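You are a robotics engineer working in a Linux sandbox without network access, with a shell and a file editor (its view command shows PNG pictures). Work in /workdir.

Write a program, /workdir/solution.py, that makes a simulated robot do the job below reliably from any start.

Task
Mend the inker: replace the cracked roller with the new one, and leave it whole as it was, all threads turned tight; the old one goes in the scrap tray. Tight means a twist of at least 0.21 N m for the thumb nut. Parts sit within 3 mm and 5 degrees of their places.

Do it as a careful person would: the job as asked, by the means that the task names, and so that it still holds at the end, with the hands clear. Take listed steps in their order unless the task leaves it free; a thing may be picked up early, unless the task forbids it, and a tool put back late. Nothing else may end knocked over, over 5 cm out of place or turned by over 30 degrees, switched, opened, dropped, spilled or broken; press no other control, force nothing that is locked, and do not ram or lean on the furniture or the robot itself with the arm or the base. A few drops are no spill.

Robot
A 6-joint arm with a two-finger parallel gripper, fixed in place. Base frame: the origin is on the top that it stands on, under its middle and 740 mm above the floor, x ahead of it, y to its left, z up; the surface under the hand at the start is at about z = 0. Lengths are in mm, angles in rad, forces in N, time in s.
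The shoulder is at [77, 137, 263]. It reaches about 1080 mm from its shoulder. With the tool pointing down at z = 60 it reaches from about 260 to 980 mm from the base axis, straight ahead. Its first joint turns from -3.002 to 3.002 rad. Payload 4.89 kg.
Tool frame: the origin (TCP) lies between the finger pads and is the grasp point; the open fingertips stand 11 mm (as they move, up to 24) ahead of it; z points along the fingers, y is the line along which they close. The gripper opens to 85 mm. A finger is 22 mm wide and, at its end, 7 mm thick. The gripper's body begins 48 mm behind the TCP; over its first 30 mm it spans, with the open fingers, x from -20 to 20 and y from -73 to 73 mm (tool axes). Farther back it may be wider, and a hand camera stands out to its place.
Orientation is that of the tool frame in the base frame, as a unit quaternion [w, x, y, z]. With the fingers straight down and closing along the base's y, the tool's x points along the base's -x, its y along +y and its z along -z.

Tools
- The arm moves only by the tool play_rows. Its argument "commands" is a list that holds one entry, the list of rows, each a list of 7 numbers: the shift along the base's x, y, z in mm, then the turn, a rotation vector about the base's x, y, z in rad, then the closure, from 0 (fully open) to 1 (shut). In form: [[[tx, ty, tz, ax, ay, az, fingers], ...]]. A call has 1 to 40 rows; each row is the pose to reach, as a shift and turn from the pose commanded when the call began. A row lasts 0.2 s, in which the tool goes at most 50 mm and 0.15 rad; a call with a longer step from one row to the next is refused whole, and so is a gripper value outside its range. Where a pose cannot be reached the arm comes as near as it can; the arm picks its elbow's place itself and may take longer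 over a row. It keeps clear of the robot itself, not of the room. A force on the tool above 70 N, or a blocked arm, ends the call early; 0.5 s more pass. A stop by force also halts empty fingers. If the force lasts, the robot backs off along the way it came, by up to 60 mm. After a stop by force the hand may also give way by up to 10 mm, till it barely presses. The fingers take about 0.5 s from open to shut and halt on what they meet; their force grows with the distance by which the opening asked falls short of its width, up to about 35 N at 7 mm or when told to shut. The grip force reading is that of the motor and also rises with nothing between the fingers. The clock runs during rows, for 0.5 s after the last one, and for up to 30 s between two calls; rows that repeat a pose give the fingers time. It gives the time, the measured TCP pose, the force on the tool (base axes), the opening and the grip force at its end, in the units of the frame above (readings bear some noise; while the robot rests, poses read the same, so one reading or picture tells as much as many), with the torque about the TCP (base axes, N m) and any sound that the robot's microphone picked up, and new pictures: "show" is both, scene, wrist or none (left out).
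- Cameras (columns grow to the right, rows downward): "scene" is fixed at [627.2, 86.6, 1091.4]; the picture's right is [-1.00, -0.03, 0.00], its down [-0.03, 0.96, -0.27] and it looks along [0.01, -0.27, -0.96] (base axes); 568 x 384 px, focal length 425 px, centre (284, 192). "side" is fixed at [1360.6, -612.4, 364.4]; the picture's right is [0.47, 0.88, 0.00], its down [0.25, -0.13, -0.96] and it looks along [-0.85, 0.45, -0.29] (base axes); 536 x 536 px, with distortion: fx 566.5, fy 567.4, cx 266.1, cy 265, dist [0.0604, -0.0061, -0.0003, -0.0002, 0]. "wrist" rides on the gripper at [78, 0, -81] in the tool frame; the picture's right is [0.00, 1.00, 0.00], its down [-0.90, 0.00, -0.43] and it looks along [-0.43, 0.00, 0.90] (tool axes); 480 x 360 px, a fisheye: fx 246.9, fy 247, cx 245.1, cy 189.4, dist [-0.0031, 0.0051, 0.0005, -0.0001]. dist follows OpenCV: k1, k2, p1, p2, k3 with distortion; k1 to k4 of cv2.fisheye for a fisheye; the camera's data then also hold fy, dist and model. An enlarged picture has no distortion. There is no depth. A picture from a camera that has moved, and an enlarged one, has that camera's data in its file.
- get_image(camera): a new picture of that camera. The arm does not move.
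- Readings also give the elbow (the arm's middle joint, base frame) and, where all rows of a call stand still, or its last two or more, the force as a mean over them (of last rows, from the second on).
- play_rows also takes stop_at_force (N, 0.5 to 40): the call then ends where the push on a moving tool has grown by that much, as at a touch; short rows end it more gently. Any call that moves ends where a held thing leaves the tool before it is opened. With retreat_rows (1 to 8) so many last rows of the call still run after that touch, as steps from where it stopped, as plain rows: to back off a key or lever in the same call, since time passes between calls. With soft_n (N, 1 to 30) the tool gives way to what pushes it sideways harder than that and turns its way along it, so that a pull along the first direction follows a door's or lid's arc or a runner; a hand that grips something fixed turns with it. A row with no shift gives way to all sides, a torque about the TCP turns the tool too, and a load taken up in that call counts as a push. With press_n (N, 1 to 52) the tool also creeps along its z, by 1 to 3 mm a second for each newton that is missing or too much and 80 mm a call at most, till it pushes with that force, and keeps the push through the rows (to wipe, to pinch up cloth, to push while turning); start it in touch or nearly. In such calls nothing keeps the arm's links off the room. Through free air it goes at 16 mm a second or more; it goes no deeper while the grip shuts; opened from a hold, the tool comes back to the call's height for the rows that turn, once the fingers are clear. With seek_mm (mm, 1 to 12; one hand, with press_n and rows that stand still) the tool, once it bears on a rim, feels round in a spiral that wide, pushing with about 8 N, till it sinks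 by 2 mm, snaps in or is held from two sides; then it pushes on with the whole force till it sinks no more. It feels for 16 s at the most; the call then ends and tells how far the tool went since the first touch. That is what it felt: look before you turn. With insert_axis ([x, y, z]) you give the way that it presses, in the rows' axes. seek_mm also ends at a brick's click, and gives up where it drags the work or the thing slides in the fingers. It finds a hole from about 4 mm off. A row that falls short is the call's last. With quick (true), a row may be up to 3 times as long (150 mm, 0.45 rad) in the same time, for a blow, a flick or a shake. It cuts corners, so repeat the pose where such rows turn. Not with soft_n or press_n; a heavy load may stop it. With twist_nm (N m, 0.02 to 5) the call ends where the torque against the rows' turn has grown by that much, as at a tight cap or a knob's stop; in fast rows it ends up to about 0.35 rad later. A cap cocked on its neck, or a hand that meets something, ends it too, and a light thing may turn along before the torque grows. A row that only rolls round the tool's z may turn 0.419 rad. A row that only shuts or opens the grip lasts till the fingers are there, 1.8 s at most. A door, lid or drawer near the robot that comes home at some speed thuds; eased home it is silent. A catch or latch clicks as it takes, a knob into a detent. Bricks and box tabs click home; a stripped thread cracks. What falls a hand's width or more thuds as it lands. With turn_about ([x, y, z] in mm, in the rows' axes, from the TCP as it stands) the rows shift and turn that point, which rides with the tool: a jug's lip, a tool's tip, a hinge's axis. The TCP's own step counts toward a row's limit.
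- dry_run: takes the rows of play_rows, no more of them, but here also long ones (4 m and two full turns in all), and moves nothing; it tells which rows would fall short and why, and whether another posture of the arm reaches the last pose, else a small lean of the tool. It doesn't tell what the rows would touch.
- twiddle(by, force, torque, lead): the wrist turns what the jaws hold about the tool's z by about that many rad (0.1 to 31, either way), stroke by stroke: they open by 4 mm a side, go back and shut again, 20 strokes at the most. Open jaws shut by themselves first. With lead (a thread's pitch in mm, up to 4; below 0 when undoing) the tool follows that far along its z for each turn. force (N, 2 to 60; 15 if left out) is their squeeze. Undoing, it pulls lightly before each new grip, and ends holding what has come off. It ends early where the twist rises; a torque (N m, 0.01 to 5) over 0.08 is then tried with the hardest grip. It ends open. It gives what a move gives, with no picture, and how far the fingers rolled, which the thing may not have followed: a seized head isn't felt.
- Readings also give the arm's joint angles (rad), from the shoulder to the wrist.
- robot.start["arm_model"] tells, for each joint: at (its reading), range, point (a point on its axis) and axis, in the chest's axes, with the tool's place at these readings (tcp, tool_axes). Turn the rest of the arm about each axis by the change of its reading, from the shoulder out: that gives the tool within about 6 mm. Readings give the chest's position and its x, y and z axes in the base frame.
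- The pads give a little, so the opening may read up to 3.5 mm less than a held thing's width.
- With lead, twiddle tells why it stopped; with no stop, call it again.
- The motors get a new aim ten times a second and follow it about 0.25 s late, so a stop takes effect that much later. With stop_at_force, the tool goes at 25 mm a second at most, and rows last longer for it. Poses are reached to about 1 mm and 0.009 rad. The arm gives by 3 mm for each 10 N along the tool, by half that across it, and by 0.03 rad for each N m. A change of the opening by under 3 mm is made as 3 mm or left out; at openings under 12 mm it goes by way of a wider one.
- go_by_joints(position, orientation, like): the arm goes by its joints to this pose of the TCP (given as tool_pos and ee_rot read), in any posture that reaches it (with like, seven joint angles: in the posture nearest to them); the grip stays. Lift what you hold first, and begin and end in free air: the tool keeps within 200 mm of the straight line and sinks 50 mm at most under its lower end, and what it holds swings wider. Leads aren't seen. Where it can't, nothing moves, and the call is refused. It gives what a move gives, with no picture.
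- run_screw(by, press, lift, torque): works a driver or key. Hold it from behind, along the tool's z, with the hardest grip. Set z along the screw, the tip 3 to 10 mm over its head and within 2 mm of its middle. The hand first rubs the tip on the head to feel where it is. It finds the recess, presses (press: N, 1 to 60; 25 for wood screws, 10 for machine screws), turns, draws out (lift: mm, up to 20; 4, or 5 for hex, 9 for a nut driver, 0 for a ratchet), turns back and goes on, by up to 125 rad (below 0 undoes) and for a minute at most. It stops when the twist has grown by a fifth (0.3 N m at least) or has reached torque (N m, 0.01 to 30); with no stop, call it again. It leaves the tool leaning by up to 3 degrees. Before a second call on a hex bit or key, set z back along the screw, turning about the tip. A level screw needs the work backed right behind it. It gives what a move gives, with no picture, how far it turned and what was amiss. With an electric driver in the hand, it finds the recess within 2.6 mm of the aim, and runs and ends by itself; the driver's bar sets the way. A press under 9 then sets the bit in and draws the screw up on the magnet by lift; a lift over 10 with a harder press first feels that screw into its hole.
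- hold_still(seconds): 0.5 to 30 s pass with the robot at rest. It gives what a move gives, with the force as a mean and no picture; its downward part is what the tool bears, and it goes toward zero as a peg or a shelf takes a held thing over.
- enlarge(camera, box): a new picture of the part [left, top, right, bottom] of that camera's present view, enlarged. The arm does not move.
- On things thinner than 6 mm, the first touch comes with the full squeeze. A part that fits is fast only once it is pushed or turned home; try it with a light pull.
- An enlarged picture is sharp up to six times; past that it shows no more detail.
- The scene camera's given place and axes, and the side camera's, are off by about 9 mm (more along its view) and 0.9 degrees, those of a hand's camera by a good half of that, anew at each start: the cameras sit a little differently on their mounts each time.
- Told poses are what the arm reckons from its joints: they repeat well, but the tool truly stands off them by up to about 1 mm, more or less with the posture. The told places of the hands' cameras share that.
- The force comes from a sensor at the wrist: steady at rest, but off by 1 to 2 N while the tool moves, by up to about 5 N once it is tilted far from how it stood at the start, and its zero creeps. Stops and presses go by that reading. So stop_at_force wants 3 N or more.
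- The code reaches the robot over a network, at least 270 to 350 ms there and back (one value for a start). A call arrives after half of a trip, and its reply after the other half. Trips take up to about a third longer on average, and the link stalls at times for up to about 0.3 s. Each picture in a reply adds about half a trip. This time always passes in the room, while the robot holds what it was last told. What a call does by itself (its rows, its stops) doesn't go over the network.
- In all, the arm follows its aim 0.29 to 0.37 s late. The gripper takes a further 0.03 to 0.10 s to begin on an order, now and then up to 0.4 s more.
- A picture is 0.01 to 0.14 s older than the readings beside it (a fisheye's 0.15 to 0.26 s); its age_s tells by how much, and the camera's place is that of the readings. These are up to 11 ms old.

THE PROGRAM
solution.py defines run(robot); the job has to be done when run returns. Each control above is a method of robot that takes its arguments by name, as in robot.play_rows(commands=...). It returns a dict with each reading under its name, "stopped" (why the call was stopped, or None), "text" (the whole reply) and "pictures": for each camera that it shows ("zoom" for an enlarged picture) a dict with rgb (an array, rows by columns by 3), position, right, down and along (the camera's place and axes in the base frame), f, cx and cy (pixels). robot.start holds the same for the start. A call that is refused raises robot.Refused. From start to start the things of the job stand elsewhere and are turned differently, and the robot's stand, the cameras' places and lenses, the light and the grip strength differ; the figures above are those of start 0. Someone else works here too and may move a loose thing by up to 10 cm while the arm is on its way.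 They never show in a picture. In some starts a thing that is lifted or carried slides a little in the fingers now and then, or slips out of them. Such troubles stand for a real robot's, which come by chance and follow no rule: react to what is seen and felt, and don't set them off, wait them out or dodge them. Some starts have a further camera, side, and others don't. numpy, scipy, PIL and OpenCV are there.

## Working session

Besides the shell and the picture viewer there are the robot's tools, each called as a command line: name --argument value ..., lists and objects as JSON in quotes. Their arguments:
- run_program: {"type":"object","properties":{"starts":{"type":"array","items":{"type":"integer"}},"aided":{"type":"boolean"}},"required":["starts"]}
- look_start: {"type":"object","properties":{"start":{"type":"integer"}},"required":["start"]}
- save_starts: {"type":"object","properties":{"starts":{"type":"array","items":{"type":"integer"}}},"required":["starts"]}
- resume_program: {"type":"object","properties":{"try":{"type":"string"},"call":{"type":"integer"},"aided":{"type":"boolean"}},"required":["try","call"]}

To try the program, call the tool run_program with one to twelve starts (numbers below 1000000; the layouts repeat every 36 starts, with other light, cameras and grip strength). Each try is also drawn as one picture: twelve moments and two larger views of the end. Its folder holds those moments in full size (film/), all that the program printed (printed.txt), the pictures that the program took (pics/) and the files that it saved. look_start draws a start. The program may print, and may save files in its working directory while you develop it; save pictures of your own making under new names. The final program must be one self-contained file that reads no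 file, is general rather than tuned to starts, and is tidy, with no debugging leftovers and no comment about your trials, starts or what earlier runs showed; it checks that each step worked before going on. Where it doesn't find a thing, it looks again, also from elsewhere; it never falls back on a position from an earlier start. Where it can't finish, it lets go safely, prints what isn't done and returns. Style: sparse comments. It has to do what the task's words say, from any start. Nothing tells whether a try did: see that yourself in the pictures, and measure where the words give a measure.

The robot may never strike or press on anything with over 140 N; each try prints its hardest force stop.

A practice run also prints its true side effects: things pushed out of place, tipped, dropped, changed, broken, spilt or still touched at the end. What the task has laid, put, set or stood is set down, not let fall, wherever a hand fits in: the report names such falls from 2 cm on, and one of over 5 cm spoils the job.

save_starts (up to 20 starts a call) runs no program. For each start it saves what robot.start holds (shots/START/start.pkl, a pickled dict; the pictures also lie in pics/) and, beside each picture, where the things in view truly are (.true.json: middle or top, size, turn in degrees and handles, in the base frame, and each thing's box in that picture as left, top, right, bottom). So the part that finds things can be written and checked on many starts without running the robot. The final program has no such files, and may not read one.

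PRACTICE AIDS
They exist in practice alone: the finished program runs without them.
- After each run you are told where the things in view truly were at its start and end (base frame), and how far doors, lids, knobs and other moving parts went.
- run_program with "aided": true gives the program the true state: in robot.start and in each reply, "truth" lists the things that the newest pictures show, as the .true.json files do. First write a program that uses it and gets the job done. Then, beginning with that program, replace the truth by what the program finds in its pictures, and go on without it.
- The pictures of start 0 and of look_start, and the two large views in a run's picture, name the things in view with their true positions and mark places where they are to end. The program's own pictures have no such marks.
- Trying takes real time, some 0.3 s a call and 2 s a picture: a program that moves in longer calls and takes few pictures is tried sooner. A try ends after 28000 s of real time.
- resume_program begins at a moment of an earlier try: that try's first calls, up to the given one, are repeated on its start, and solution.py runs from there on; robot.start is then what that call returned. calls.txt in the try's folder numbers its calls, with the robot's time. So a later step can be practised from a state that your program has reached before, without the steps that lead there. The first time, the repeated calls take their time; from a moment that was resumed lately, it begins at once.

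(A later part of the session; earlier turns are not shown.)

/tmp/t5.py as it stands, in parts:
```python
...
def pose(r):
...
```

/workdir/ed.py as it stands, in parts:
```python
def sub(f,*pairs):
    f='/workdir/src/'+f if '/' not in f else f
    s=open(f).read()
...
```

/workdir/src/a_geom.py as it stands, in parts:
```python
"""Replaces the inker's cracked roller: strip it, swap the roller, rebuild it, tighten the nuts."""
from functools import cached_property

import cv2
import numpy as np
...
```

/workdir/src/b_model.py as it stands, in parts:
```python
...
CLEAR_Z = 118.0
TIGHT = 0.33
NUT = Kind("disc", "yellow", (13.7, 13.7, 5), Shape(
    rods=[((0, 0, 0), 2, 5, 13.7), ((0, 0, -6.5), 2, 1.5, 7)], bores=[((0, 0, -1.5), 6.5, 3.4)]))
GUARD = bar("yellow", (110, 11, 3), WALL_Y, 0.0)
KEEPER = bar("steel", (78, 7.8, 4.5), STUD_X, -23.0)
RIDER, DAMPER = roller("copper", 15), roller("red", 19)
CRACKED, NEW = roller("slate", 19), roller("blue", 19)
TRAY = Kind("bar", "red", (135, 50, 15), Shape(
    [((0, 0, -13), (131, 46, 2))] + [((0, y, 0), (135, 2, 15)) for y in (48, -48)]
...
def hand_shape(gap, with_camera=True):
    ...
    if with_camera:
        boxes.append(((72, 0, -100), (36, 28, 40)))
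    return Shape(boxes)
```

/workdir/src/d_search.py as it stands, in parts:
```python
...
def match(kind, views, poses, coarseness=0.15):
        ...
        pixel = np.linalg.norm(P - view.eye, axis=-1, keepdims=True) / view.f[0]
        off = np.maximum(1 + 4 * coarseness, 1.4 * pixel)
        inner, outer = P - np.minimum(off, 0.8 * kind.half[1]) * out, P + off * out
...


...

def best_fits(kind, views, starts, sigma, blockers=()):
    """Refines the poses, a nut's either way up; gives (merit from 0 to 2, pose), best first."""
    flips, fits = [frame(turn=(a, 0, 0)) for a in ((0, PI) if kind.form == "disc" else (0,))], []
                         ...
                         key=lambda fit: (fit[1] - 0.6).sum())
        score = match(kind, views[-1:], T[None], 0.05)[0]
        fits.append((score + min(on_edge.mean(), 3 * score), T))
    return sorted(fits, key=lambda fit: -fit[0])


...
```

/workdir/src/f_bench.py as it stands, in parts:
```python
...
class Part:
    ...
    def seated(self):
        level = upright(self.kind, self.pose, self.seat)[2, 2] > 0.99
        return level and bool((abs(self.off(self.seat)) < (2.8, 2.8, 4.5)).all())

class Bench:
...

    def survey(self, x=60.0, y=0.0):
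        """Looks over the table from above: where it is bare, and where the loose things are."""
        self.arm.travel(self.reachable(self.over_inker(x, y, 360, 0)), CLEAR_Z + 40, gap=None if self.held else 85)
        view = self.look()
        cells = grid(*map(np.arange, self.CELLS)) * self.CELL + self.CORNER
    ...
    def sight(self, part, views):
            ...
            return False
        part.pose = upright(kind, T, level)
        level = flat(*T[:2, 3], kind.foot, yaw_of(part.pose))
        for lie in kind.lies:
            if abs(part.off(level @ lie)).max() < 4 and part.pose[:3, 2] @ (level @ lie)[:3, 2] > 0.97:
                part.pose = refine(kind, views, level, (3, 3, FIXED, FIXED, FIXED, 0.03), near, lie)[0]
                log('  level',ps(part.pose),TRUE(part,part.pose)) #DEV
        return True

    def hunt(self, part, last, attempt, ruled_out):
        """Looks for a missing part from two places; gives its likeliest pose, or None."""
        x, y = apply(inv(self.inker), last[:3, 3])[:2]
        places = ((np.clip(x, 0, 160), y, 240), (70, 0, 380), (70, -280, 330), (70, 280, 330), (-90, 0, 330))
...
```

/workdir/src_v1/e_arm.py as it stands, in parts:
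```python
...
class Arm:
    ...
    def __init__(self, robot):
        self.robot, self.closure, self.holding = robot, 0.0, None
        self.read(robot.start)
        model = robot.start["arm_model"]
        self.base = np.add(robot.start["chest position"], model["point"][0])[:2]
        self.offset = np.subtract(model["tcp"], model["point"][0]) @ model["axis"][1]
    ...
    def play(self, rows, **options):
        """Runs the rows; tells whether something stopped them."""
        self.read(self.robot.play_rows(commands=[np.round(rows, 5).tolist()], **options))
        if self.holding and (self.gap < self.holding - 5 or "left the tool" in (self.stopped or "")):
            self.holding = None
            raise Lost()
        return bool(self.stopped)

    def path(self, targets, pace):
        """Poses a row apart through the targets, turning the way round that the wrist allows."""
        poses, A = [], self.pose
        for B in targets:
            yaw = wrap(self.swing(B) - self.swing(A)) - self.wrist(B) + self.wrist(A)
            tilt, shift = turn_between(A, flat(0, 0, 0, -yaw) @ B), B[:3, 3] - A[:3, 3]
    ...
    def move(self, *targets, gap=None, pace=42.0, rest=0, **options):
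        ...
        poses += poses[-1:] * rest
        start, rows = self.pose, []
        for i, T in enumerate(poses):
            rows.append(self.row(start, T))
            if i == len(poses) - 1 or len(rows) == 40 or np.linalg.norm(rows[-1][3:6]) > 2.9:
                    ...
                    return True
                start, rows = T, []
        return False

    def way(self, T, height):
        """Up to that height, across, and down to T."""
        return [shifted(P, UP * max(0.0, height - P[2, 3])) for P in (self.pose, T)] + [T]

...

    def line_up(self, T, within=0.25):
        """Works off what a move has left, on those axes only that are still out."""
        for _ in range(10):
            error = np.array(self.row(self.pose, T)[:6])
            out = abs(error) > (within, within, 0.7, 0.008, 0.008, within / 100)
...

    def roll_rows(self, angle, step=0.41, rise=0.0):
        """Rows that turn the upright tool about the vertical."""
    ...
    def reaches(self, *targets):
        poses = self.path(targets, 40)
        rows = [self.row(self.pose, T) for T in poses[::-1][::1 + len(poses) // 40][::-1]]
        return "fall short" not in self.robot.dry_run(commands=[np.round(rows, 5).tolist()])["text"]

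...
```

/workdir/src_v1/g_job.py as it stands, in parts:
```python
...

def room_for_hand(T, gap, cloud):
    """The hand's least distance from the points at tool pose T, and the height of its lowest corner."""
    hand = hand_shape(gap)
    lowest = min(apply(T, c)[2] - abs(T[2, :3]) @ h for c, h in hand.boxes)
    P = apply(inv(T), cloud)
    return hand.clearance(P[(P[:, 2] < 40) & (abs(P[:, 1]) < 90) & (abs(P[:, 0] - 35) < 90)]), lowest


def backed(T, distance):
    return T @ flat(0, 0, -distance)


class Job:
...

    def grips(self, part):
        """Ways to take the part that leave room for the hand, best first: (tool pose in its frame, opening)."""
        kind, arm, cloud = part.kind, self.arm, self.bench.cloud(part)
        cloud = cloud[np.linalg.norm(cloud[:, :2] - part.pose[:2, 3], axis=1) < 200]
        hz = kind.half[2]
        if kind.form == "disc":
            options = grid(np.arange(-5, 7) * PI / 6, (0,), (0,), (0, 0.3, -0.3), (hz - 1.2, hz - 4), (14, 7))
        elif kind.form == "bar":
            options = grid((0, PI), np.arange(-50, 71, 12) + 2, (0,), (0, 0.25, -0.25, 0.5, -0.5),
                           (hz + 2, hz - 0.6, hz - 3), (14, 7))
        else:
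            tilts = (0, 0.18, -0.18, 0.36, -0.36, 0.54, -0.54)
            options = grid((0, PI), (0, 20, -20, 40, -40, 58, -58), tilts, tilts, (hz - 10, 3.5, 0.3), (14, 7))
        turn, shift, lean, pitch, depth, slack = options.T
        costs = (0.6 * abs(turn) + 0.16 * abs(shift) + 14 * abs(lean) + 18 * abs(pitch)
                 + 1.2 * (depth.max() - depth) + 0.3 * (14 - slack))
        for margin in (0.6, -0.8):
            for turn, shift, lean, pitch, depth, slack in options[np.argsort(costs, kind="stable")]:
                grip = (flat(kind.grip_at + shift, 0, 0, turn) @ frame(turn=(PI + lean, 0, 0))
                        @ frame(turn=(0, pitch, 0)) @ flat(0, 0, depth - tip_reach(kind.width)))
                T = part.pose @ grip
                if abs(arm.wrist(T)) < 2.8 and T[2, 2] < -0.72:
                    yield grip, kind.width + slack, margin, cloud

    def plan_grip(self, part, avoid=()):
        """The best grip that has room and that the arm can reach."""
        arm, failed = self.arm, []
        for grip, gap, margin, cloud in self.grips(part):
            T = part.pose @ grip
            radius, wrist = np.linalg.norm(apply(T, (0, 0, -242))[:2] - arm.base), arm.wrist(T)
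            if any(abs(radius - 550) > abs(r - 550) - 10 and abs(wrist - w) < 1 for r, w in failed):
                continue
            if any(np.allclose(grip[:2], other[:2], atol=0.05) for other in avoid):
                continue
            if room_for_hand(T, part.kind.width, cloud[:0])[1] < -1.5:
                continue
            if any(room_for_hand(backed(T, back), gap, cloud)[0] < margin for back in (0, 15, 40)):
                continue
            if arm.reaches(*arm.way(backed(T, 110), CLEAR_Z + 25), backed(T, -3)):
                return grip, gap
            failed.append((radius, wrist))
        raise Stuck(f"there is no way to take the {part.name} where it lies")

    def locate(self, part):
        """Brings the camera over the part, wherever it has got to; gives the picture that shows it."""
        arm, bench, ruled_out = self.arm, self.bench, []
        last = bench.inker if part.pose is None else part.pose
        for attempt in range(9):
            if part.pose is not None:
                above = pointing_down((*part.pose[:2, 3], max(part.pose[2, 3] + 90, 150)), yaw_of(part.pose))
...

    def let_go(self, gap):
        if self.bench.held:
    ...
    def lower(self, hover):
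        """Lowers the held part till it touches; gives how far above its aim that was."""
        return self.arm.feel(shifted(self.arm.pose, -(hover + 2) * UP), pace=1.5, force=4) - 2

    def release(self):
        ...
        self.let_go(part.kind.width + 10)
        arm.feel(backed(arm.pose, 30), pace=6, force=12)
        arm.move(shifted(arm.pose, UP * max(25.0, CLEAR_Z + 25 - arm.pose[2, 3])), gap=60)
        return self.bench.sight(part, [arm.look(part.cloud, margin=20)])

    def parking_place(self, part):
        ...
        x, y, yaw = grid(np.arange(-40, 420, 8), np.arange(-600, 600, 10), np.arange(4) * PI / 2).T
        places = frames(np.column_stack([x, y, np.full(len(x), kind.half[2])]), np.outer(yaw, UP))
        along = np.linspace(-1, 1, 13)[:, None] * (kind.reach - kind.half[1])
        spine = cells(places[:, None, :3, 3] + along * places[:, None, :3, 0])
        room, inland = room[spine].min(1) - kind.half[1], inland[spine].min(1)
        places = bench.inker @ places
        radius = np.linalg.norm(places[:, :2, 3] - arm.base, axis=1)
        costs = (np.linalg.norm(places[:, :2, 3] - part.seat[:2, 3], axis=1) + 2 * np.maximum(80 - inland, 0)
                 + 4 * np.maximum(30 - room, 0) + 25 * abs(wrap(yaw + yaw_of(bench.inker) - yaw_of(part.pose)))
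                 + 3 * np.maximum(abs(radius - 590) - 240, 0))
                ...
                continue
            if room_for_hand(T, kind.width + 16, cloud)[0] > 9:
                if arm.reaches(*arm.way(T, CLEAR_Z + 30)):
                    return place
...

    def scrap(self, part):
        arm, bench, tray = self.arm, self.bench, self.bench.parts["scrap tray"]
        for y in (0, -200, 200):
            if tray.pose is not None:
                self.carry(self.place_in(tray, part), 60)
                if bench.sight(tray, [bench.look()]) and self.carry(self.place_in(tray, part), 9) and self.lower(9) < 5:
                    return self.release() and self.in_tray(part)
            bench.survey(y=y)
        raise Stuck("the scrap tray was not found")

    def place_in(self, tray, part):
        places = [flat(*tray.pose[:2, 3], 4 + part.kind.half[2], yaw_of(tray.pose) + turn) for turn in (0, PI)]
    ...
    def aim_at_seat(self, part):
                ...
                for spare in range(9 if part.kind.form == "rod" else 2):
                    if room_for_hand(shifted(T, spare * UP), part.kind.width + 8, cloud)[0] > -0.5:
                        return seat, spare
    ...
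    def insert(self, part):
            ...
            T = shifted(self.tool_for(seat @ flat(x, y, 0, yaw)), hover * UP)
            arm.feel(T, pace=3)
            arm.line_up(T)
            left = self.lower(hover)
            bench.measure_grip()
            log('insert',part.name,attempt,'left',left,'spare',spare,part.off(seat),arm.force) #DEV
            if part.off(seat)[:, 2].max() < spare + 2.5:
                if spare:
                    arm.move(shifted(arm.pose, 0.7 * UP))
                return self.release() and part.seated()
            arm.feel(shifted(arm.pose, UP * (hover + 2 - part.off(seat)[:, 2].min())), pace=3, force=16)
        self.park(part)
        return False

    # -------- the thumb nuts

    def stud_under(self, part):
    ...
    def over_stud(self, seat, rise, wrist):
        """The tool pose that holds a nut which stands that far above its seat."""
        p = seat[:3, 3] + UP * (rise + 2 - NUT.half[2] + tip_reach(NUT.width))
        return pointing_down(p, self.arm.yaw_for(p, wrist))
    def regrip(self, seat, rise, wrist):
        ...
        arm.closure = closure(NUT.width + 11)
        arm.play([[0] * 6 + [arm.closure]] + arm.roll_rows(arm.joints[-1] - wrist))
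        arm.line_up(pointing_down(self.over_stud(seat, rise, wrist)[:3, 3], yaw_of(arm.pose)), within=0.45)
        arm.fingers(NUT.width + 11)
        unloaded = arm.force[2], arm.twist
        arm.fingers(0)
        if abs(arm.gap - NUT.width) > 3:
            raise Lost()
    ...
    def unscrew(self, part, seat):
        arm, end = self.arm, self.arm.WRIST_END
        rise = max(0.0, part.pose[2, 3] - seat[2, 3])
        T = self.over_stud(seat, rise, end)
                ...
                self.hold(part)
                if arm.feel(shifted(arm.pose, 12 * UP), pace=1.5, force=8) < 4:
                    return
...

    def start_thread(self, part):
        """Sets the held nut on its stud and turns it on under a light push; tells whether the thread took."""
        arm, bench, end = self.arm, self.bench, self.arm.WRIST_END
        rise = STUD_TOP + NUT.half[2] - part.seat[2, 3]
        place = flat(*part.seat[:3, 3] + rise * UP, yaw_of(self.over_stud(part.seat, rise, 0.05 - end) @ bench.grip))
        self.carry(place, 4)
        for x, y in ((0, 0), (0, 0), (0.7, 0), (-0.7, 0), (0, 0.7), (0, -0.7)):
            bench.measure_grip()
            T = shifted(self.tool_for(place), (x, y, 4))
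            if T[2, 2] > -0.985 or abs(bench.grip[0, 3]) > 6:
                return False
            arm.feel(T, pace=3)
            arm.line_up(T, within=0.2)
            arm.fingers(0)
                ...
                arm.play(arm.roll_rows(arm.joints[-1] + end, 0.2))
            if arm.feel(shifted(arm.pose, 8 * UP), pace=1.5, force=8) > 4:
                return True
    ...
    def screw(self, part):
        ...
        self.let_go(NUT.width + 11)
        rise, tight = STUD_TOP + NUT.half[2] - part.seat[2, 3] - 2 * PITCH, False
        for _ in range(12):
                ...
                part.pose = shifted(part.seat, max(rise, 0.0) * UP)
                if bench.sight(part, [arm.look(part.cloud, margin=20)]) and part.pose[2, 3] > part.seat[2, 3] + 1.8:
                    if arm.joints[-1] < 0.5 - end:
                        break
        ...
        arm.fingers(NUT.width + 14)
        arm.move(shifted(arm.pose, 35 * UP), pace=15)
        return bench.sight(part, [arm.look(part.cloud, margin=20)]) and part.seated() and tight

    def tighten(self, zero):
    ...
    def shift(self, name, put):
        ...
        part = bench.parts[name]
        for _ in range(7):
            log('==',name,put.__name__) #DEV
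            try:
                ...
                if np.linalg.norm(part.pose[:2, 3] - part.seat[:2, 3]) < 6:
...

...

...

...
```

View /tmp/m.png

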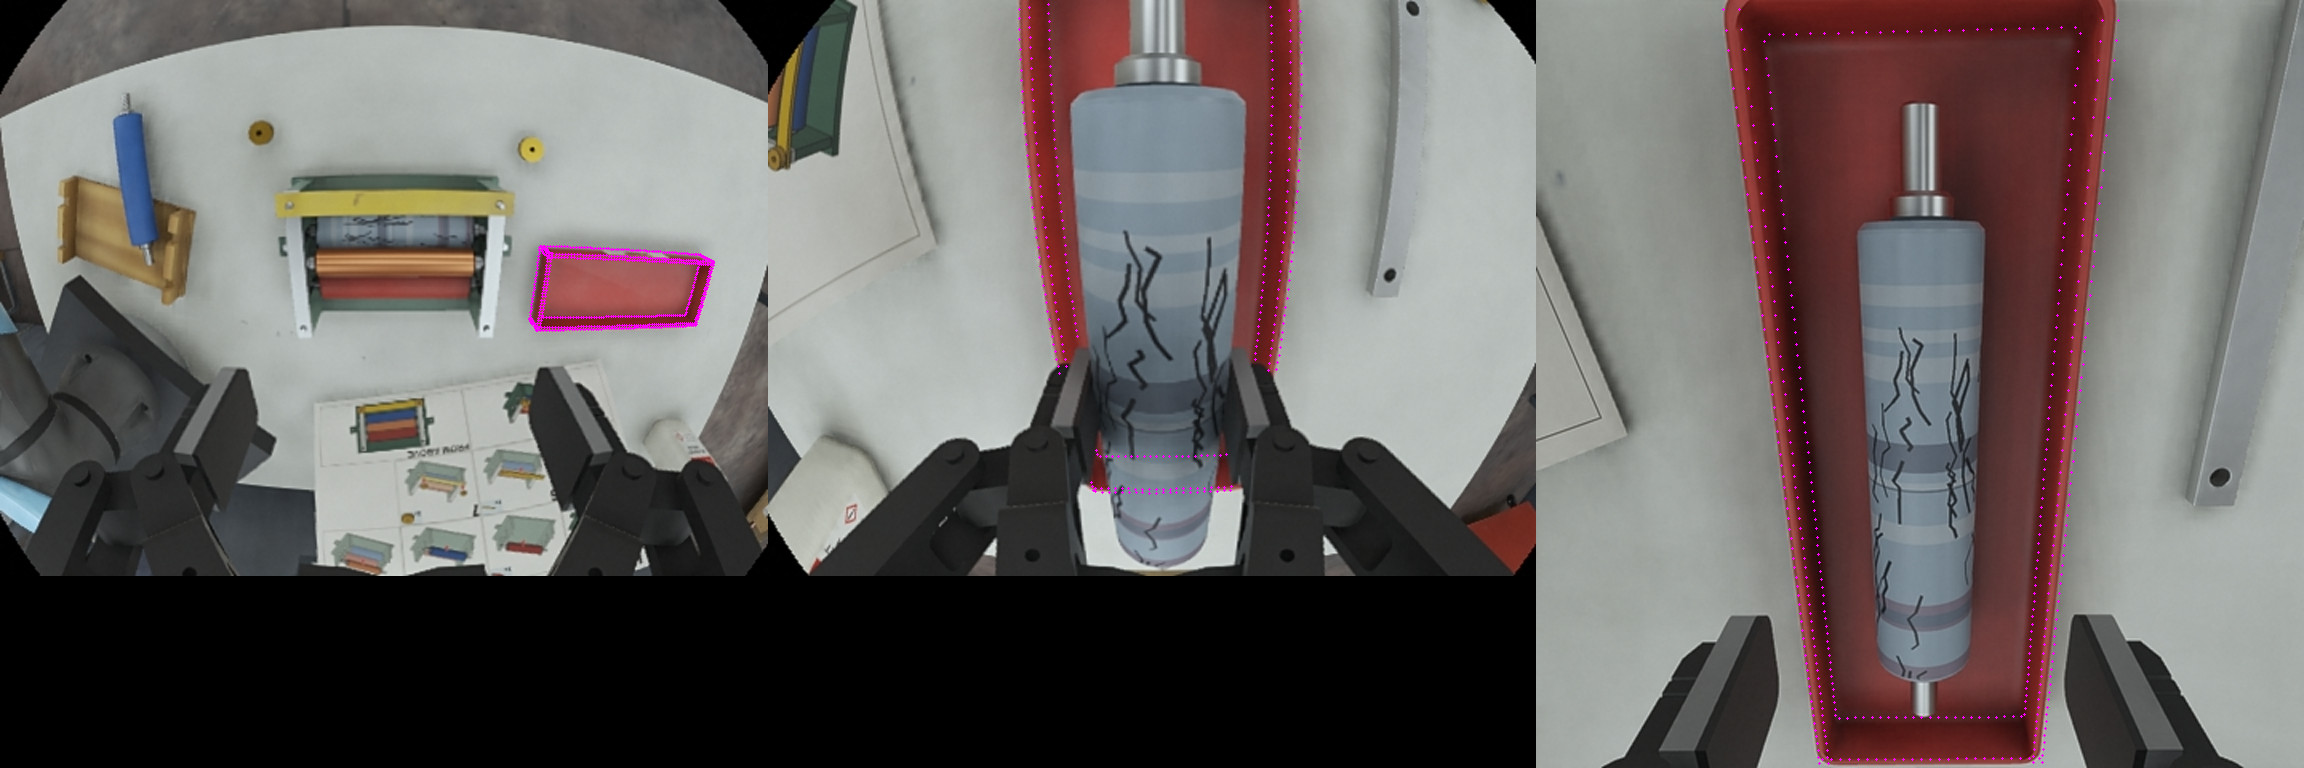

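```bash
cd /workdir && cat > /tmp/e2.py <<'E'
import sys; sys.path.insert(0,'/workdir')
from ed import sub
def between(f,a,b,new):
    f='/workdir/src/'+f; s=open(f).read(); i=s.index(a); j=s.index(b,i) if b else len(s)
    open(f,'w').write(s[:i]+new+s[j:])
sub('b_model.py','(78, 7.8, 4.5)','(78, 7.9, 4.5)','"red", (135, 50, 15)','"red", (133, 48, 15)',
'''        boxes.append(((72, 0, -100), (36, 28, 40)))''','''        boxes += [((72, 0, -100), (36, 28, 40)), ((0, 0, -220), (48, 48, 66))]''',
'TIGHT = 0.33\n','TIGHT = 0.33\nCAMERA_DOWN, CAMERA_UP = -0.61, 0.96\n')
sub('d_search.py','off = np.maximum(1 + 4 * coarseness, 1.4 * pixel)','off = np.maximum(max(1 + 4 * coarseness, 0.08 * kind.half[1]), 1.4 * pixel)')
between('f_bench.py','        part.pose = upright(kind, T, level)\n','    def hunt','''        part.pose = upright(kind, T, level)
        level = flat(*T[:2, 3], kind.foot, yaw_of(part.pose))
        for lie in kind.lies:
            if abs(part.off(level @ lie)).max() < 7 and part.pose[:3, 2] @ (level @ lie)[:3, 2] > 0.93:
                T, on_edge = refine(kind, views, level, (3, 3, FIXED, FIXED, FIXED, 0.03), near, lie)
                if merit_of(kind, views, T, on_edge) > merit - 0.2:
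                    part.pose = T
                log('  level',merit_of(kind, views, T, on_edge),ps(T),TRUE(part,T)) #DEV
        return True

''')
sub('d_search.py','''def best_fits(''','''def merit_of(kind, views, T, on_edge):
    """From 0 to 2: how well a pose's colours and edges agree with the pictures."""
    score = match(kind, views[-1:], T[None], 0.05)[0]
    return score + min(on_edge.mean(), 3 * score)


def best_fits(''','''        score = match(kind, views[-1:], T[None], 0.05)[0]
        fits.append((score + min(on_edge.mean(), 3 * score), T))
''','''        fits.append((merit_of(kind, views, T, on_edge), T))
''','(merit from 0 to 2, pose)','(merit, pose)')
sub('f_bench.py','''        return level and bool((abs(self.off(self.seat)) < (2.8, 2.8, 4.5)).all())''',
'''        return level and bool((abs(self.off(self.seat)) < (2.8, 2.8, 4.5)).all())''',
'''    def survey(self, x=60.0, y=0.0):''','''    def survey(self, y=0.0):''',
'''        self.arm.travel(self.reachable(self.over_inker(x, y, 360, 0)), CLEAR_Z + 40, gap=None if self.held else 85)
''','''        height, gap = (230, None) if self.held else (360, 85)
        self.arm.travel(self.reachable(self.over_inker(60, y, height, 0)), CLEAR_Z + 40, gap=gap)
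''')
sub('e_arm.py','''        self.read(robot.start)
''','''        self.read(robot.start)
        self.aim = self.pose
''',
'''        self.read(self.robot.play_rows(commands=[np.round(rows, 5).tolist()], **options))
''','''        self.read(self.robot.play_rows(commands=[np.round(rows, 5).tolist()], **options))
        p = self.aim[:3, 3] + rows[-1][:3]
        self.aim = frame(p, rows[-1][3:6]) @ frame(-self.aim[:3, 3]) @ self.aim
        lag = self.pose[:3, 3] - p
        if self.stopped or np.linalg.norm(lag) > 8 or np.linalg.norm(turn_between(self.aim, self.pose)) > 0.06:
            self.aim = self.pose
        elif "press_n" in options:
            self.aim = shifted(self.aim, (lag[2] - 0.3 * options["press_n"]) * UP)
        elif np.linalg.norm(rows[-1][:3]) > 8:
            self.aim = shifted(self.aim, 0.3 * lag)
''',
'poses, A = [], self.pose','poses, A = [], self.aim',
'start, rows = self.pose, []','rows = []',
'rows.append(self.row(start, T))','rows.append(self.row(self.aim, T))',
'                start, rows = T, []','                rows = []',
'for P in (self.pose, T)]','for P in (self.aim, T)]',
'''    def way(self''','''    def raised(self, rise):
        return shifted(self.aim, rise * UP)

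    def way(self''',
'''        rows = [self.row(self.pose, T) for T in poses[::-1][::1 + len(poses) // 40][::-1]]
''','''        rows = np.array([self.row(self.aim, T) for T in poses[::-1][::1 + len(poses) // 40][::-1]])
        for before, turn in zip(rows[:, 3:6], rows[1:, 3:6]):
            if np.linalg.norm(turn - before) > PI:
                turn -= 2 * PI * unit(turn)
''')
between('e_arm.py','    def line_up','    def roll_rows','''    def line_up(self, T, within, tries):
        """Works off the error that a move to T has left across the table."""
        for _ in range(tries):
            error = (T[:3, 3] - self.pose[:3, 3]) * (1, 1, 0)
            if abs(error).max() < within:
                return
            lead = self.aim[:3, 3] - T[:3, 3] + np.where(abs(error) < within, 0, 0.6 * error)
            self.move(shifted(T, np.clip(lead, -0.9, 0.9)))

''')
between('g_job.py','    def grips','    def plan_grip','''    def grips(self, part):
        """Ways to take the part, best first: (tool pose in its frame, opening)."""
        kind, hz = part.kind, part.kind.half[2]
        if kind.form == "disc":
            turns = np.arange(-5, 7) * PI / 6
            plain = grid(turns, (0,), (0,), (0, 0.3, -0.3, PI / 2, -PI / 2, PI), (0,), (6.8, 3.8), (14, 7))
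            options = np.vstack([plain, grid(turns, (0,), (0,), (PI + CAMERA_DOWN,), (3.5,), (1.3,), (14,))])
        elif kind.form == "bar":
            options = grid((0, PI), np.arange(-48, 73, 12), (0,), (0, 0.25, -0.25, 0.5, -0.5), (0,),
                           (hz + 2, hz - 0.6, hz - 3), (14, 7))
        else:
            tilts = (0, 0.18, -0.18, 0.36, -0.36, 0.54, -0.54)
            options = grid((0, PI), (0, 20, -20, 40, -40, 58, -58), tilts, tilts, (0,), (hz - 10, 3.5, 0.3), (14, 7))
        turn, shift, lean, pitch, _, depth, slack = options.T
        costs = (0.6 * abs(turn) + 0.16 * abs(shift) + 14 * abs(lean) + 18 * abs(pitch)
                 + 1.2 * (depth.max() - depth) + 0.3 * (14 - slack))
        for turn, shift, lean, pitch, aside, depth, slack in options[np.argsort(costs, kind="stable")]:
            grip = (flat(kind.grip_at + shift, 0, 0, turn) @ frame(turn=(PI + lean, 0, 0))
                    @ frame(turn=(0, pitch, 0)) @ flat(-aside, 0, depth - tip_reach(kind.width)))
            T = part.pose @ grip
            if abs(self.arm.wrist(T)) < 2.8 and T[2, 2] < -0.72:
                yield grip, kind.width + slack

''')
between('g_job.py','    def plan_grip','    def locate','''    def plan_grip(self, part, avoid=()):
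        """The best grip that has room and that the arm can reach."""
        arm, cloud, failed = self.arm, self.bench.cloud(part), []
        cloud = cloud[np.linalg.norm(cloud[:, :2] - part.pose[:2, 3], axis=1) < 200]
        for margin, (grip, gap) in product((0.6, -0.8), self.grips(part)):
            T = part.pose @ grip
            radius, wrist = np.linalg.norm(apply(T, (0, 0, -242))[:2] - arm.base), arm.wrist(T)
            if any(abs(radius - 550) > abs(r - 550) - 10 and abs(wrist - w) < 1 for r, w in failed):
                continue
            if any(np.allclose(grip[:2], other[:2], atol=0.05) for other in avoid):
                continue
            if lowest_corner(T, part.kind.width) < -1.5:
                continue
            if any(room_for_hand(backed(T, back), gap, cloud) < margin for back in (0, 15, 40)):
                continue
            if arm.reaches(*arm.way(backed(T, 110), CLEAR_Z + 25), backed(T, -3)):
                return grip, gap
            failed.append((radius, wrist))
        raise Stuck(f"there is no way to take the {part.name} where it lies")

''')
between('g_job.py','def room_for_hand','def backed','''def room_for_hand(T, gap, cloud):
    """The hand's least distance from the points at tool pose T."""
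    P = apply(inv(T), cloud)
    return hand_shape(gap).clearance(P[(P[:, 2] < 40) & (abs(P[:, 1]) < 90) & (abs(P[:, 0] - 30) < 95)])


def lowest_corner(T, gap):
    return min(apply(T, c)[2] - abs(T[2, :3]) @ h for c, h in hand_shape(gap).boxes)


''')
sub('a_geom.py','from functools import cached_property\n','from functools import cached_property\nfrom itertools import product\n')
between('g_job.py','                T = part.pose @ grip\n                arm.move(backed(T, hover - 5))','    def let_go','''                T = part.pose @ grip
                arm.move(backed(T, hover - 5))
                short = arm.feel(backed(T, -1.5), pace=2.5)
                if short < 5:
                    if short and kind.form != "rod":
                        arm.move(arm.raised(0.5))
                    arm.fingers(0)
                    log('closed',short,arm.gap,arm.force,ps(arm.pose)) #DEV
                    if abs(arm.gap - kind.width) < 3:
                        self.hold(part)
                        if arm.feel(arm.raised(26), pace=3, force=16) < 4:
                            return None
                    self.let_go(gap)
                log('missed',short,arm.gap) #DEV
                avoid = avoid[-1:] + [grip]
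            arm.feel(backed(arm.aim, hover), pace=6, force=16)
        raise Stuck(f"the {part.name} could not be picked up")

    def hold(self, part):
        self.bench.held, self.arm.holding = part, part.kind.width
        grip = inv(self.arm.pose) @ part.pose
        if part.kind.form == "rod":
            grip = upright(part.kind, grip, pointing_down((0, 0, 0), 0 if grip[0, 0] > 0 else PI))
        elif part.kind.form == "disc":
            grip = grip @ flat(0, 0, 0, np.arctan2(grip[1, 0], -grip[1, 1]))
        grip[1, 3] = 0
        self.bench.grip = grip

''')
sub('g_job.py',
'self.arm.feel(shifted(self.arm.pose, -(hover + 2) * UP), pace=1.5, force=4) - 2','self.arm.feel(self.arm.raised(-hover - 2), pace=1.5, force=4) - 2',
'''        arm.feel(backed(arm.pose, 30), pace=6, force=12)
        arm.move(shifted(arm.pose, UP * max(25.0, CLEAR_Z + 25 - arm.pose[2, 3])), gap=60)
        return self.bench.sight(part, [arm.look(part.cloud, margin=20)])
''','''        arm.feel(backed(arm.aim, 30), pace=6, force=12)
        clear = arm.raised(max(25.0, CLEAR_Z + 25 - arm.pose[2, 3]))
        arm.move(clear, gap=60)
        return clear[2, 2] < -0.9 and self.bench.sight(part, [arm.look(part.cloud, margin=20)])

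    def parking_attitude(self, part):
        """How the held part is to meet the table: level, or for a nut as near upright as the hand allows."""
        kind, grip = part.kind, self.bench.grip
        T = np.eye(4)
        if kind.form == "disc":
            pitch = np.arctan2(grip[0, 2], -grip[2, 2])
            tilt = np.clip(pitch, CAMERA_DOWN, CAMERA_UP) if abs(pitch) < 2.85 else 0.0
            T[:3, :3] = (frame(turn=(PI, 0, 0)) @ frame(turn=(0, tilt, 0)) @ grip)[:3, :3]
        T[2, 3] = -min(apply(T, kind.shape.cloud)[:, 2].min(), lowest_corner(self.tool_for(T), kind.width))
        return T
''',
'''        places = frames(np.column_stack([x, y, np.full(len(x), kind.half[2])]), np.outer(yaw, UP))
''','''        places = frames(np.column_stack([x, y, 0 * x]), np.outer(yaw, UP))
''',
'        places = bench.inker @ places\n','        places = bench.inker @ places @ self.parking_attitude(part)\n',
'+ 2 * np.maximum(80 - inland, 0)\n                 + 4 *','\n                 + (6 if kind.form == "rod" else 2) * np.maximum(80 - inland, 0)\n                 + 4 *',
'axis=1) \n','axis=1)\n',
'''            if room_for_hand(T, kind.width + 16, cloud)[0] > 9:
''','''            if apply(inv(bench.inker) @ T, (0, 0, -242))[0] > -70 and room_for_hand(T, kind.width + 16, cloud) > 9:
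''',
'room_for_hand(shifted(T, spare * UP), part.kind.width + 8, cloud)[0]','room_for_hand(shifted(T, spare * UP), part.kind.width + 8, cloud)')
between('g_job.py','    def scrap','    def place_in','''    def scrap(self, part):
        bench, tray = self.bench, self.bench.parts["scrap tray"]
        for y in (-100, -200, 200):
            if tray.pose is not None and self.carry(self.place_in(tray, part), 9) and self.lower(9) < 5:
                seen = self.release()
                bench.survey()
                return seen and tray.pose is not None and self.in_tray(part)
            bench.survey(y)
        raise Stuck("the scrap tray was not found")

''')
between('g_job.py','            arm.feel(T, pace=3)\n            arm.line_up(T)','        self.park(part)','''            arm.feel(T, pace=3)
            arm.line_up(T, 0.35 if kind.form == "bar" else 0.6, 4)
            left = hover
            if kind is KEEPER and arm.feel(arm.raised(14 - hover), pace=1.5, force=4) < 1:
                arm.line_up(shifted(T, (14 - hover) * UP), 0.35, 4)
                left = 14
            left = self.lower(left)
            bench.measure_grip()
            log('insert',part.name,attempt,'left',left,'spare',spare,part.off(seat).round(1),arm.force) #DEV
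            if part.off(seat)[:, 2].max() < spare + 3.5:
                if spare:
                    arm.move(arm.raised(0.7))
                return self.release() and part.seated()
            arm.feel(arm.raised(hover + 2 - part.off(seat)[:, 2].min()), pace=3, force=16)
''')
sub('g_job.py','rise + 2 - NUT.half[2] + tip_reach','rise + 2 - NUT.foot + tip_reach',
'''        arm.play([[0] * 6 + [arm.closure]] + arm.roll_rows(arm.joints[-1] - wrist))
        arm.line_up(pointing_down(self.over_stud(seat, rise, wrist)[:3, 3], yaw_of(arm.pose)), within=0.45)
        arm.fingers(NUT.width + 11)
''','''        arm.play([[0] * 6 + [arm.closure]] + arm.roll_rows(arm.joints[-1] - wrist))
        T = pointing_down(self.over_stud(seat, rise, wrist)[:3, 3], yaw_of(arm.aim))
        arm.move(T)
        arm.line_up(T, 0.6, 2)
        arm.fingers(NUT.width + 11)
''',
'if arm.feel(shifted(arm.pose, 12 * UP), pace=1.5, force=8) < 4:','if arm.feel(arm.raised(12), pace=1.5, force=8) < 4:',
'''        rise = STUD_TOP + NUT.half[2] - part.seat[2, 3]
        place''','''        rise = STUD_TOP + NUT.foot - part.seat[2, 3]
        place''',
'''        self.carry(place, 4)
''','''        if not self.held_square():
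            return False
        self.carry(place, 4)
''',
'''            if T[2, 2] > -0.985 or abs(bench.grip[0, 3]) > 6:
''','''            if not self.held_square():
''',
'arm.line_up(T, within=0.2)','arm.line_up(T, 0.3, 5)',
'''    def start_thread(''','''    def held_square(self):
        return self.bench.grip[2, 2] < -0.99 and abs(self.bench.grip[0, 3]) < 5

    def start_thread(''',
'if arm.feel(shifted(arm.pose, 8 * UP), pace=1.5, force=8) > 4:','if arm.feel(arm.raised(8), pace=1.5, force=8) > 4:',
'STUD_TOP + NUT.half[2] - part.seat[2, 3] - 2 * PITCH','STUD_TOP + NUT.foot - part.seat[2, 3] - 2 * PITCH',
'''                if bench.sight(part, [arm.look(part.cloud, margin=20)]) and part.pose[2, 3] > part.seat[2, 3] + 1.8:
''','''                if rise > 2.5 and not self.nut_is_down(part):
''',
'''        arm.move(shifted(arm.pose, 35 * UP), pace=15)
        return bench.sight(part, [arm.look(part.cloud, margin=20)]) and part.seated() and tight
''','''        arm.move(arm.raised(35), pace=15)
        return self.nut_is_down(part) and tight

    def nut_is_down(self, part):
        """Looks how high the nut stands on its stud."""
        views, near = [self.arm.look(part.cloud, margin=25)], self.bench.near(part)
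        fits = [refine(NUT, views, shifted(part.seat, rise * UP), (0.2, 0.2, 3, FIXED, FIXED, FIXED), near)
                for rise in (0, 3, 6)]
        merit, part.pose = max(((merit_of(NUT, views, *fit), fit[0]) for fit in fits), key=lambda fit: fit[0])
        log('down',merit,ps(inv(part.seat)@part.pose),TRUE(part,part.pose)) #DEV
        return merit > 0.9 and part.pose[2, 3] < part.seat[2, 3] + 2
''',
'''        arm, bench, end = self.arm, self.bench, self.arm.WRIST_END
        if not self.start_thread''','''        arm, end = self.arm, self.arm.WRIST_END
        if not self.start_thread''',
'        for _ in range(7):\n            log','        for _ in range(10):\n            log',
'''                arm.feel(backed(arm.pose, 30), pace=6, force=12)
                part.pose''','''                arm.feel(backed(arm.aim, 30), pace=6, force=12)
                part.pose''',
'''                    part.pose = part.seat
''','''                    part.pose = part.seat
                elif put == self.park and part.kind.form != "rod":
                    self.locate(part)
                    if part.pose[2, 3] < part.kind.foot + 1:
                        return
''',
'''                + [step("put the {} in the scrap tray"''','''                + [survey, step("put the {} in the scrap tray"''',
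'arm.feel(shifted(arm.pose, (15 - arm.pose[2, 3]) * UP))','arm.feel(arm.raised(15 - arm.pose[2, 3]))',
'arm.move(shifted(arm.pose, UP * max(0.0, 250 - arm.pose[2, 3])), pace=25)','arm.move(arm.raised(max(0.0, 250 - arm.pose[2, 3])), pace=25)')
E
python3 /tmp/e2.py && cat >> ed.py <<'E'
def between(f,a,b,new):
    f='/workdir/src/'+f; s=open(f).read(); i=s.index(a); j=s.index(b,i) if b else len(s)
    open(f,'w').write(s[:i]+new+s[j:])
E
sh build.sh; grep -n "shifted(arm.pose\|backed(arm.pose" src/g_job.py; python3 -m pyflakes solution.py 2>&1 | head
```

```text
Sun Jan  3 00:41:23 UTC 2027
python3.13: No module named pyflakes
```

run_program --starts '[0,1,4,7,27,29]' --aided true

```text
start 0: the program ran to its end; ended at 1056 s after 497 calls; force stops 0; side effects: none; picture: runs/013_start0/film.png
truly, at the start (base frame, mm): damper roller middle [524.0, -211.0, 42.0], turned 135.0 degrees; new roller middle [343.0, 100.0, 24.0], turned 97.0 degrees; copper rider middle [544.0, -191.0, 60.0], turned 135.0 degrees; keeper bar middle [612.0, -259.0, 78.0], turned 135.0 degrees; keeper bar middle [477.0, -123.0, 78.0], turned 135.0 degrees; finger guard middle [591.0, -144.0, 86.0], turned 135.0 degrees; thumb nut middle [659.0, -212.0, 95.0], turned 135.0 degrees; thumb nut middle [523.0, -76.0, 95.0], turned 135.0 degrees; cracked roller middle [565.0, -170.0, 42.0], turned 135.0 degrees; scrap tray inside top [728.0, -445.0, 4.0], turned 135.0 degrees; roller cradle middle [339.0, -18.0, 19.0], turned 151.0 degrees
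truly, at the end (base frame, mm): damper roller middle [524.0, -212.0, 42.0], turned 135.0 degrees; new roller middle [343.0, 100.0, 24.0], turned 97.0 degrees; copper rider middle [820.0, -297.0, 15.0], turned 135.0 degrees; keeper bar middle [767.0, -322.0, 4.0], turned -136.0 degrees; keeper bar middle [621.0, -86.0, 4.0], turned -136.0 degrees; finger guard middle [661.0, -46.0, 3.0], turned 135.0 degrees; thumb nut middle [719.0, -173.0, 7.0], turned 23.0 degrees; thumb nut middle [541.0, 16.0, 7.0], turned -78.0 degrees; cracked roller middle [735.0, -451.0, 23.0], turned 134.0 degrees; scrap tray inside top [729.0, -445.0, 4.0], turned 135.0 degrees; roller cradle middle [339.0, -18.0, 19.0], turned 151.0 degrees
Stopped: the cracked roller did not get to its place. Not done: put the cracked roller in the scrap tray; fit the new roller; refit the copper rider; refit the second keeper bar; refit the first keeper bar; refit the finger guard; screw the second thumb nut tight; screw the first thumb nut tight.

start 1: the program ran to its end; ended at 1052 s after 493 calls; force stops 0; side effects: none; picture: runs/013_start1/film.png
truly, at the start (base frame, mm): damper roller middle [524.0, -141.0, 42.0], turned 135.0 degrees; new roller middle [478.0, 174.0, 26.0], turned 0.0 degrees; copper rider middle [544.0, -120.0, 60.0], turned 135.0 degrees; keeper bar middle [612.0, -188.0, 78.0], turned 135.0 degrees; keeper bar middle [477.0, -52.0, 78.0], turned 135.0 degrees; finger guard middle [591.0, -74.0, 86.0], turned 135.0 degrees; thumb nut middle [659.0, -141.0, 95.0], turned 135.0 degrees; thumb nut middle [523.0, -6.0, 95.0], turned 135.0 degrees; cracked roller middle [565.0, -100.0, 42.0], turned 135.0 degrees; scrap tray inside top [728.0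, -375.0, 4.0], turned 135.0 degrees; inker leaflet middle [335.0, -283.0, 133.0], turned 142.0 degrees
truly, at the end (base frame, mm): damper roller middle [524.0, -141.0, 42.0], turned 135.0 degrees; new roller middle [478.0, 174.0, 26.0], turned 0.0 degrees; copper rider middle [868.0, -206.0, 15.0], turned 135.0 degrees; keeper bar middle [767.0, -252.0, 4.0], turned -135.0 degrees; keeper bar middle [802.0, -217.0, 4.0], turned -134.0 degrees; finger guard middle [710.0, -25.0, 3.0], turned 135.0 degrees; thumb nut middle [720.0, -114.0, 7.0], turned 12.0 degrees; thumb nut middle [587.0, 64.0, 7.0], turned -68.0 degrees; cracked roller middle [738.0, -381.0, 23.0], turned 134.0 degrees; scrap tray inside top [734.0, -379.0, 4.0], turned 135.0 degrees; inker leaflet middle [335.0, -283.0, 133.0], turned 142.0 degrees
Stopped: the cracked roller did not get to its place. Not done: put the cracked roller in the scrap tray; fit the new roller; refit the copper rider; refit the second keeper bar; refit the first keeper bar; refit the finger guard; screw the second thumb nut tight; screw the first thumb nut tight.

start 4: the program ran to its end; ended at 638 s after 300 calls; force stops 0; side effects: none; picture: runs/013_start4/film.png
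truly, at the start (base frame, mm): damper roller middle [453.0, -282.0, 42.0], turned 135.0 degrees; new roller middle [367.0, 33.0, 19.0], turned -70.0 degrees; copper rider middle [474.0, -262.0, 60.0], turned 135.0 degrees; keeper bar middle [542.0, -330.0, 78.0], turned 135.0 degrees; keeper bar middle [406.0, -194.0, 78.0], turned 135.0 degrees; finger guard middle [520.0, -215.0, 86.0], turned 135.0 degrees; thumb nut middle [588.0, -283.0, 95.0], turned 135.0 degrees; thumb nut middle [453.0, -147.0, 95.0], turned 135.0 degrees; cracked roller middle [494.0, -241.0, 42.0], turned 135.0 degrees; scrap tray inside top [658.0, -516.0, 4.0], turned 135.0 degrees; roller cradle middle [255.0, -42.0, 19.0], turned 135.0 degrees
truly, at the end (base frame, mm): damper roller middle [454.0, -282.0, 42.0], turned 135.0 degrees; new roller middle [367.0, 33.0, 19.0], turned -70.0 degrees; copper rider middle [717.0, -415.0, 15.0], turned 135.0 degrees; keeper bar middle [590.0, -175.0, 4.0], turned -137.0 degrees; keeper bar middle [482.0, 1.0, 4.0], turned -135.0 degrees; finger guard middle [619.0, -158.0, 3.0], turned 135.0 degrees; thumb nut middle [664.0, -283.0, 7.0], turned -158.0 degrees; thumb nut middle [492.0, -88.0, 7.0], turned 21.0 degrees; cracked roller middle [520.0, -217.0, 47.0], turned 45.0 degrees; scrap tray inside top [657.0, -516.0, 4.0], turned 135.0 degrees; inker leaflet middle [334.0, -524.0, 133.0], turned 137.0 degrees; roller cradle middle [255.0, -42.0, 19.0], turned 135.0 degrees; scrap tray middle [657.0, -516.0, 15.0], turned 135.0 degrees
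Stopped: the scrap tray was not found. Not done: put the cracked roller in the scrap tray; fit the new roller; refit the copper rider; refit the second keeper bar; refit the first keeper bar; refit the finger guard; screw the second thumb nut tight; screw the first thumb nut tight.

start 7: the program ran to its end; ended at 1395 s after 668 calls; force stops 0; side effects: none; picture: runs/013_start7/film.png
truly, at the start (base frame, mm): damper roller middle [559.0, -176.0, 42.0], turned 135.0 degrees; new roller middle [665.0, -18.0, 19.0], turned 129.0 degrees; copper rider middle [580.0, -156.0, 60.0], turned 135.0 degrees; keeper bar middle [648.0, -223.0, 78.0], turned 135.0 degrees; keeper bar middle [512.0, -88.0, 78.0], turned 135.0 degrees; finger guard middle [626.0, -109.0, 86.0], turned 135.0 degrees; thumb nut middle [694.0, -177.0, 95.0], turned 135.0 degrees; thumb nut middle [559.0, -41.0, 95.0], turned 135.0 degrees; cracked roller middle [600.0, -135.0, 42.0], turned 135.0 degrees; scrap tray inside top [764.0, -410.0, 4.0], turned 135.0 degrees; inker leaflet middle [390.0, -302.0, 133.0], turned 140.0 degrees; roller cradle middle [361.0, 64.0, 19.0], turned 135.0 degrees
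truly, at the end (base frame, mm): damper roller middle [559.0, -176.0, 42.0], turned 135.0 degrees; new roller middle [600.0, -135.0, 42.0], turned 135.0 degrees; copper rider middle [580.0, -156.0, 60.0], turned 135.0 degrees; keeper bar middle [647.0, -223.0, 78.0], turned 135.0 degrees; keeper bar middle [512.0, -88.0, 78.0], turned 135.0 degrees; finger guard middle [626.0, -109.0, 86.0], turned 135.0 degrees; thumb nut middle [694.0, -177.0, 95.0], turned -171.0 degrees; thumb nut middle [559.0, -41.0, 95.0], turned -67.0 degrees; cracked roller middle [757.0, -414.0, 23.0], turned 139.0 degrees; scrap tray inside top [763.0, -410.0, 4.0], turned 135.0 degrees; scrap tray middle [763.0, -410.0, 15.0], turned 135.0 degrees; inker leaflet middle [390.0, -302.0, 133.0], turned 140.0 degrees
The inker is mended.

start 27: the program ran to its end; ended at 1223 s after 574 calls; force stops 1, the hardest at 70 N; side effects: none; picture: runs/013_start27/film.png
truly, at the start (base frame, mm): damper roller middle [129.0, 520.0, 42.0], turned -90.0 degrees; new roller middle [64.0, 277.0, 27.0], turned 57.0 degrees; copper rider middle [100.0, 520.0, 60.0], turned -90.0 degrees; keeper bar middle [100.0, 616.0, 78.0], turned -90.0 degrees; keeper bar middle [100.0, 424.0, 78.0], turned -90.0 degrees; finger guard middle [34.0, 520.0, 86.0], turned -90.0 degrees; thumb nut middle [34.0, 616.0, 95.0], turned -90.0 degrees; thumb nut middle [34.0, 424.0, 95.0], turned -90.0 degrees; cracked roller middle [71.0, 520.0, 42.0], turned -90.0 degrees; scrap tray inside top [150.0, 830.0, 4.0], turned -90.0 degrees; inker leaflet middle [381.0, 587.0, 133.0], turned -86.0 degrees; roller cradle middle [104.0, 259.0, 19.0], turned -53.0 degrees
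truly, at the end (base frame, mm): damper roller middle [129.0, 520.0, 42.0], turned -90.0 degrees; new roller middle [71.0, 520.0, 42.0], turned -90.0 degrees; copper rider middle [100.0, 521.0, 60.0], turned -90.0 degrees; keeper bar middle [100.0, 616.0, 78.0], turned -90.0 degrees; keeper bar middle [100.0, 424.0, 78.0], turned -90.0 degrees; finger guard middle [34.0, 520.0, 86.0], turned -90.0 degrees; thumb nut middle [34.0, 616.0, 95.0], turned -91.0 degrees; thumb nut middle [34.0, 424.0, 95.0], turned 88.0 degrees; cracked roller middle [150.0, 833.0, 23.0], turned -90.0 degrees; scrap tray inside top [151.0, 830.0, 4.0], turned -90.0 degrees; scrap tray middle [151.0, 830.0, 15.0], turned -90.0 degrees; inker leaflet middle [381.0, 587.0, 133.0], turned -86.0 degrees; roller cradle middle [104.0, 259.0, 19.0], turned -53.0 degrees
The inker is mended.

start 29: the program ran to its end; ended at 1086 s after 500 calls; force stops 0; side effects: none; picture: runs/013_start29/film.png
truly, at the start (base frame, mm): damper roller middle [470.0, -179.0, 42.0], turned 180.0 degrees; new roller middle [226.0, -93.0, 23.0], turned 85.0 degrees; copper rider middle [470.0, -150.0, 60.0], turned 180.0 degrees; keeper bar middle [566.0, -150.0, 78.0], turned 180.0 degrees; keeper bar middle [374.0, -150.0, 78.0], turned 180.0 degrees; finger guard middle [470.0, -84.0, 86.0], turned -180.0 degrees; thumb nut middle [566.0, -84.0, 95.0], turned -180.0 degrees; thumb nut middle [374.0, -84.0, 95.0], turned -180.0 degrees; cracked roller middle [470.0, -121.0, 42.0], turned 180.0 degrees; scrap tray inside top [780.0, -200.0, 4.0], turned 180.0 degrees; inker leaflet middle [534.0, -451.0, 133.0], turned -174.0 degrees
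truly, at the end (base frame, mm): damper roller middle [470.0, -179.0, 42.0], turned 180.0 degrees; new roller middle [226.0, -93.0, 23.0], turned 85.0 degrees; copper rider middle [791.0, -30.0, 15.0], turned -180.0 degrees; keeper bar middle [720.0, -84.0, 4.0], turned -91.0 degrees; keeper bar middle [401.0, 65.0, 4.0], turned -91.0 degrees; finger guard middle [560.0, 27.0, 3.0], turned 180.0 degrees; thumb nut middle [621.0, -30.0, 7.0], turned -77.0 degrees; thumb nut middle [420.0, -14.0, 7.0], turned 113.0 degrees; cracked roller middle [789.0, -201.0, 23.0], turned -180.0 degrees; scrap tray inside top [783.0, -202.0, 4.0], turned 180.0 degrees
Stopped: the cracked roller did not get to its place. Not done: put the cracked roller in the scrap tray; fit the new roller; refit the copper rider; refit the second keeper bar; refit the first keeper bar; refit the finger guard; screw the second thumb nut tight; screw the first thumb nut tight.
```

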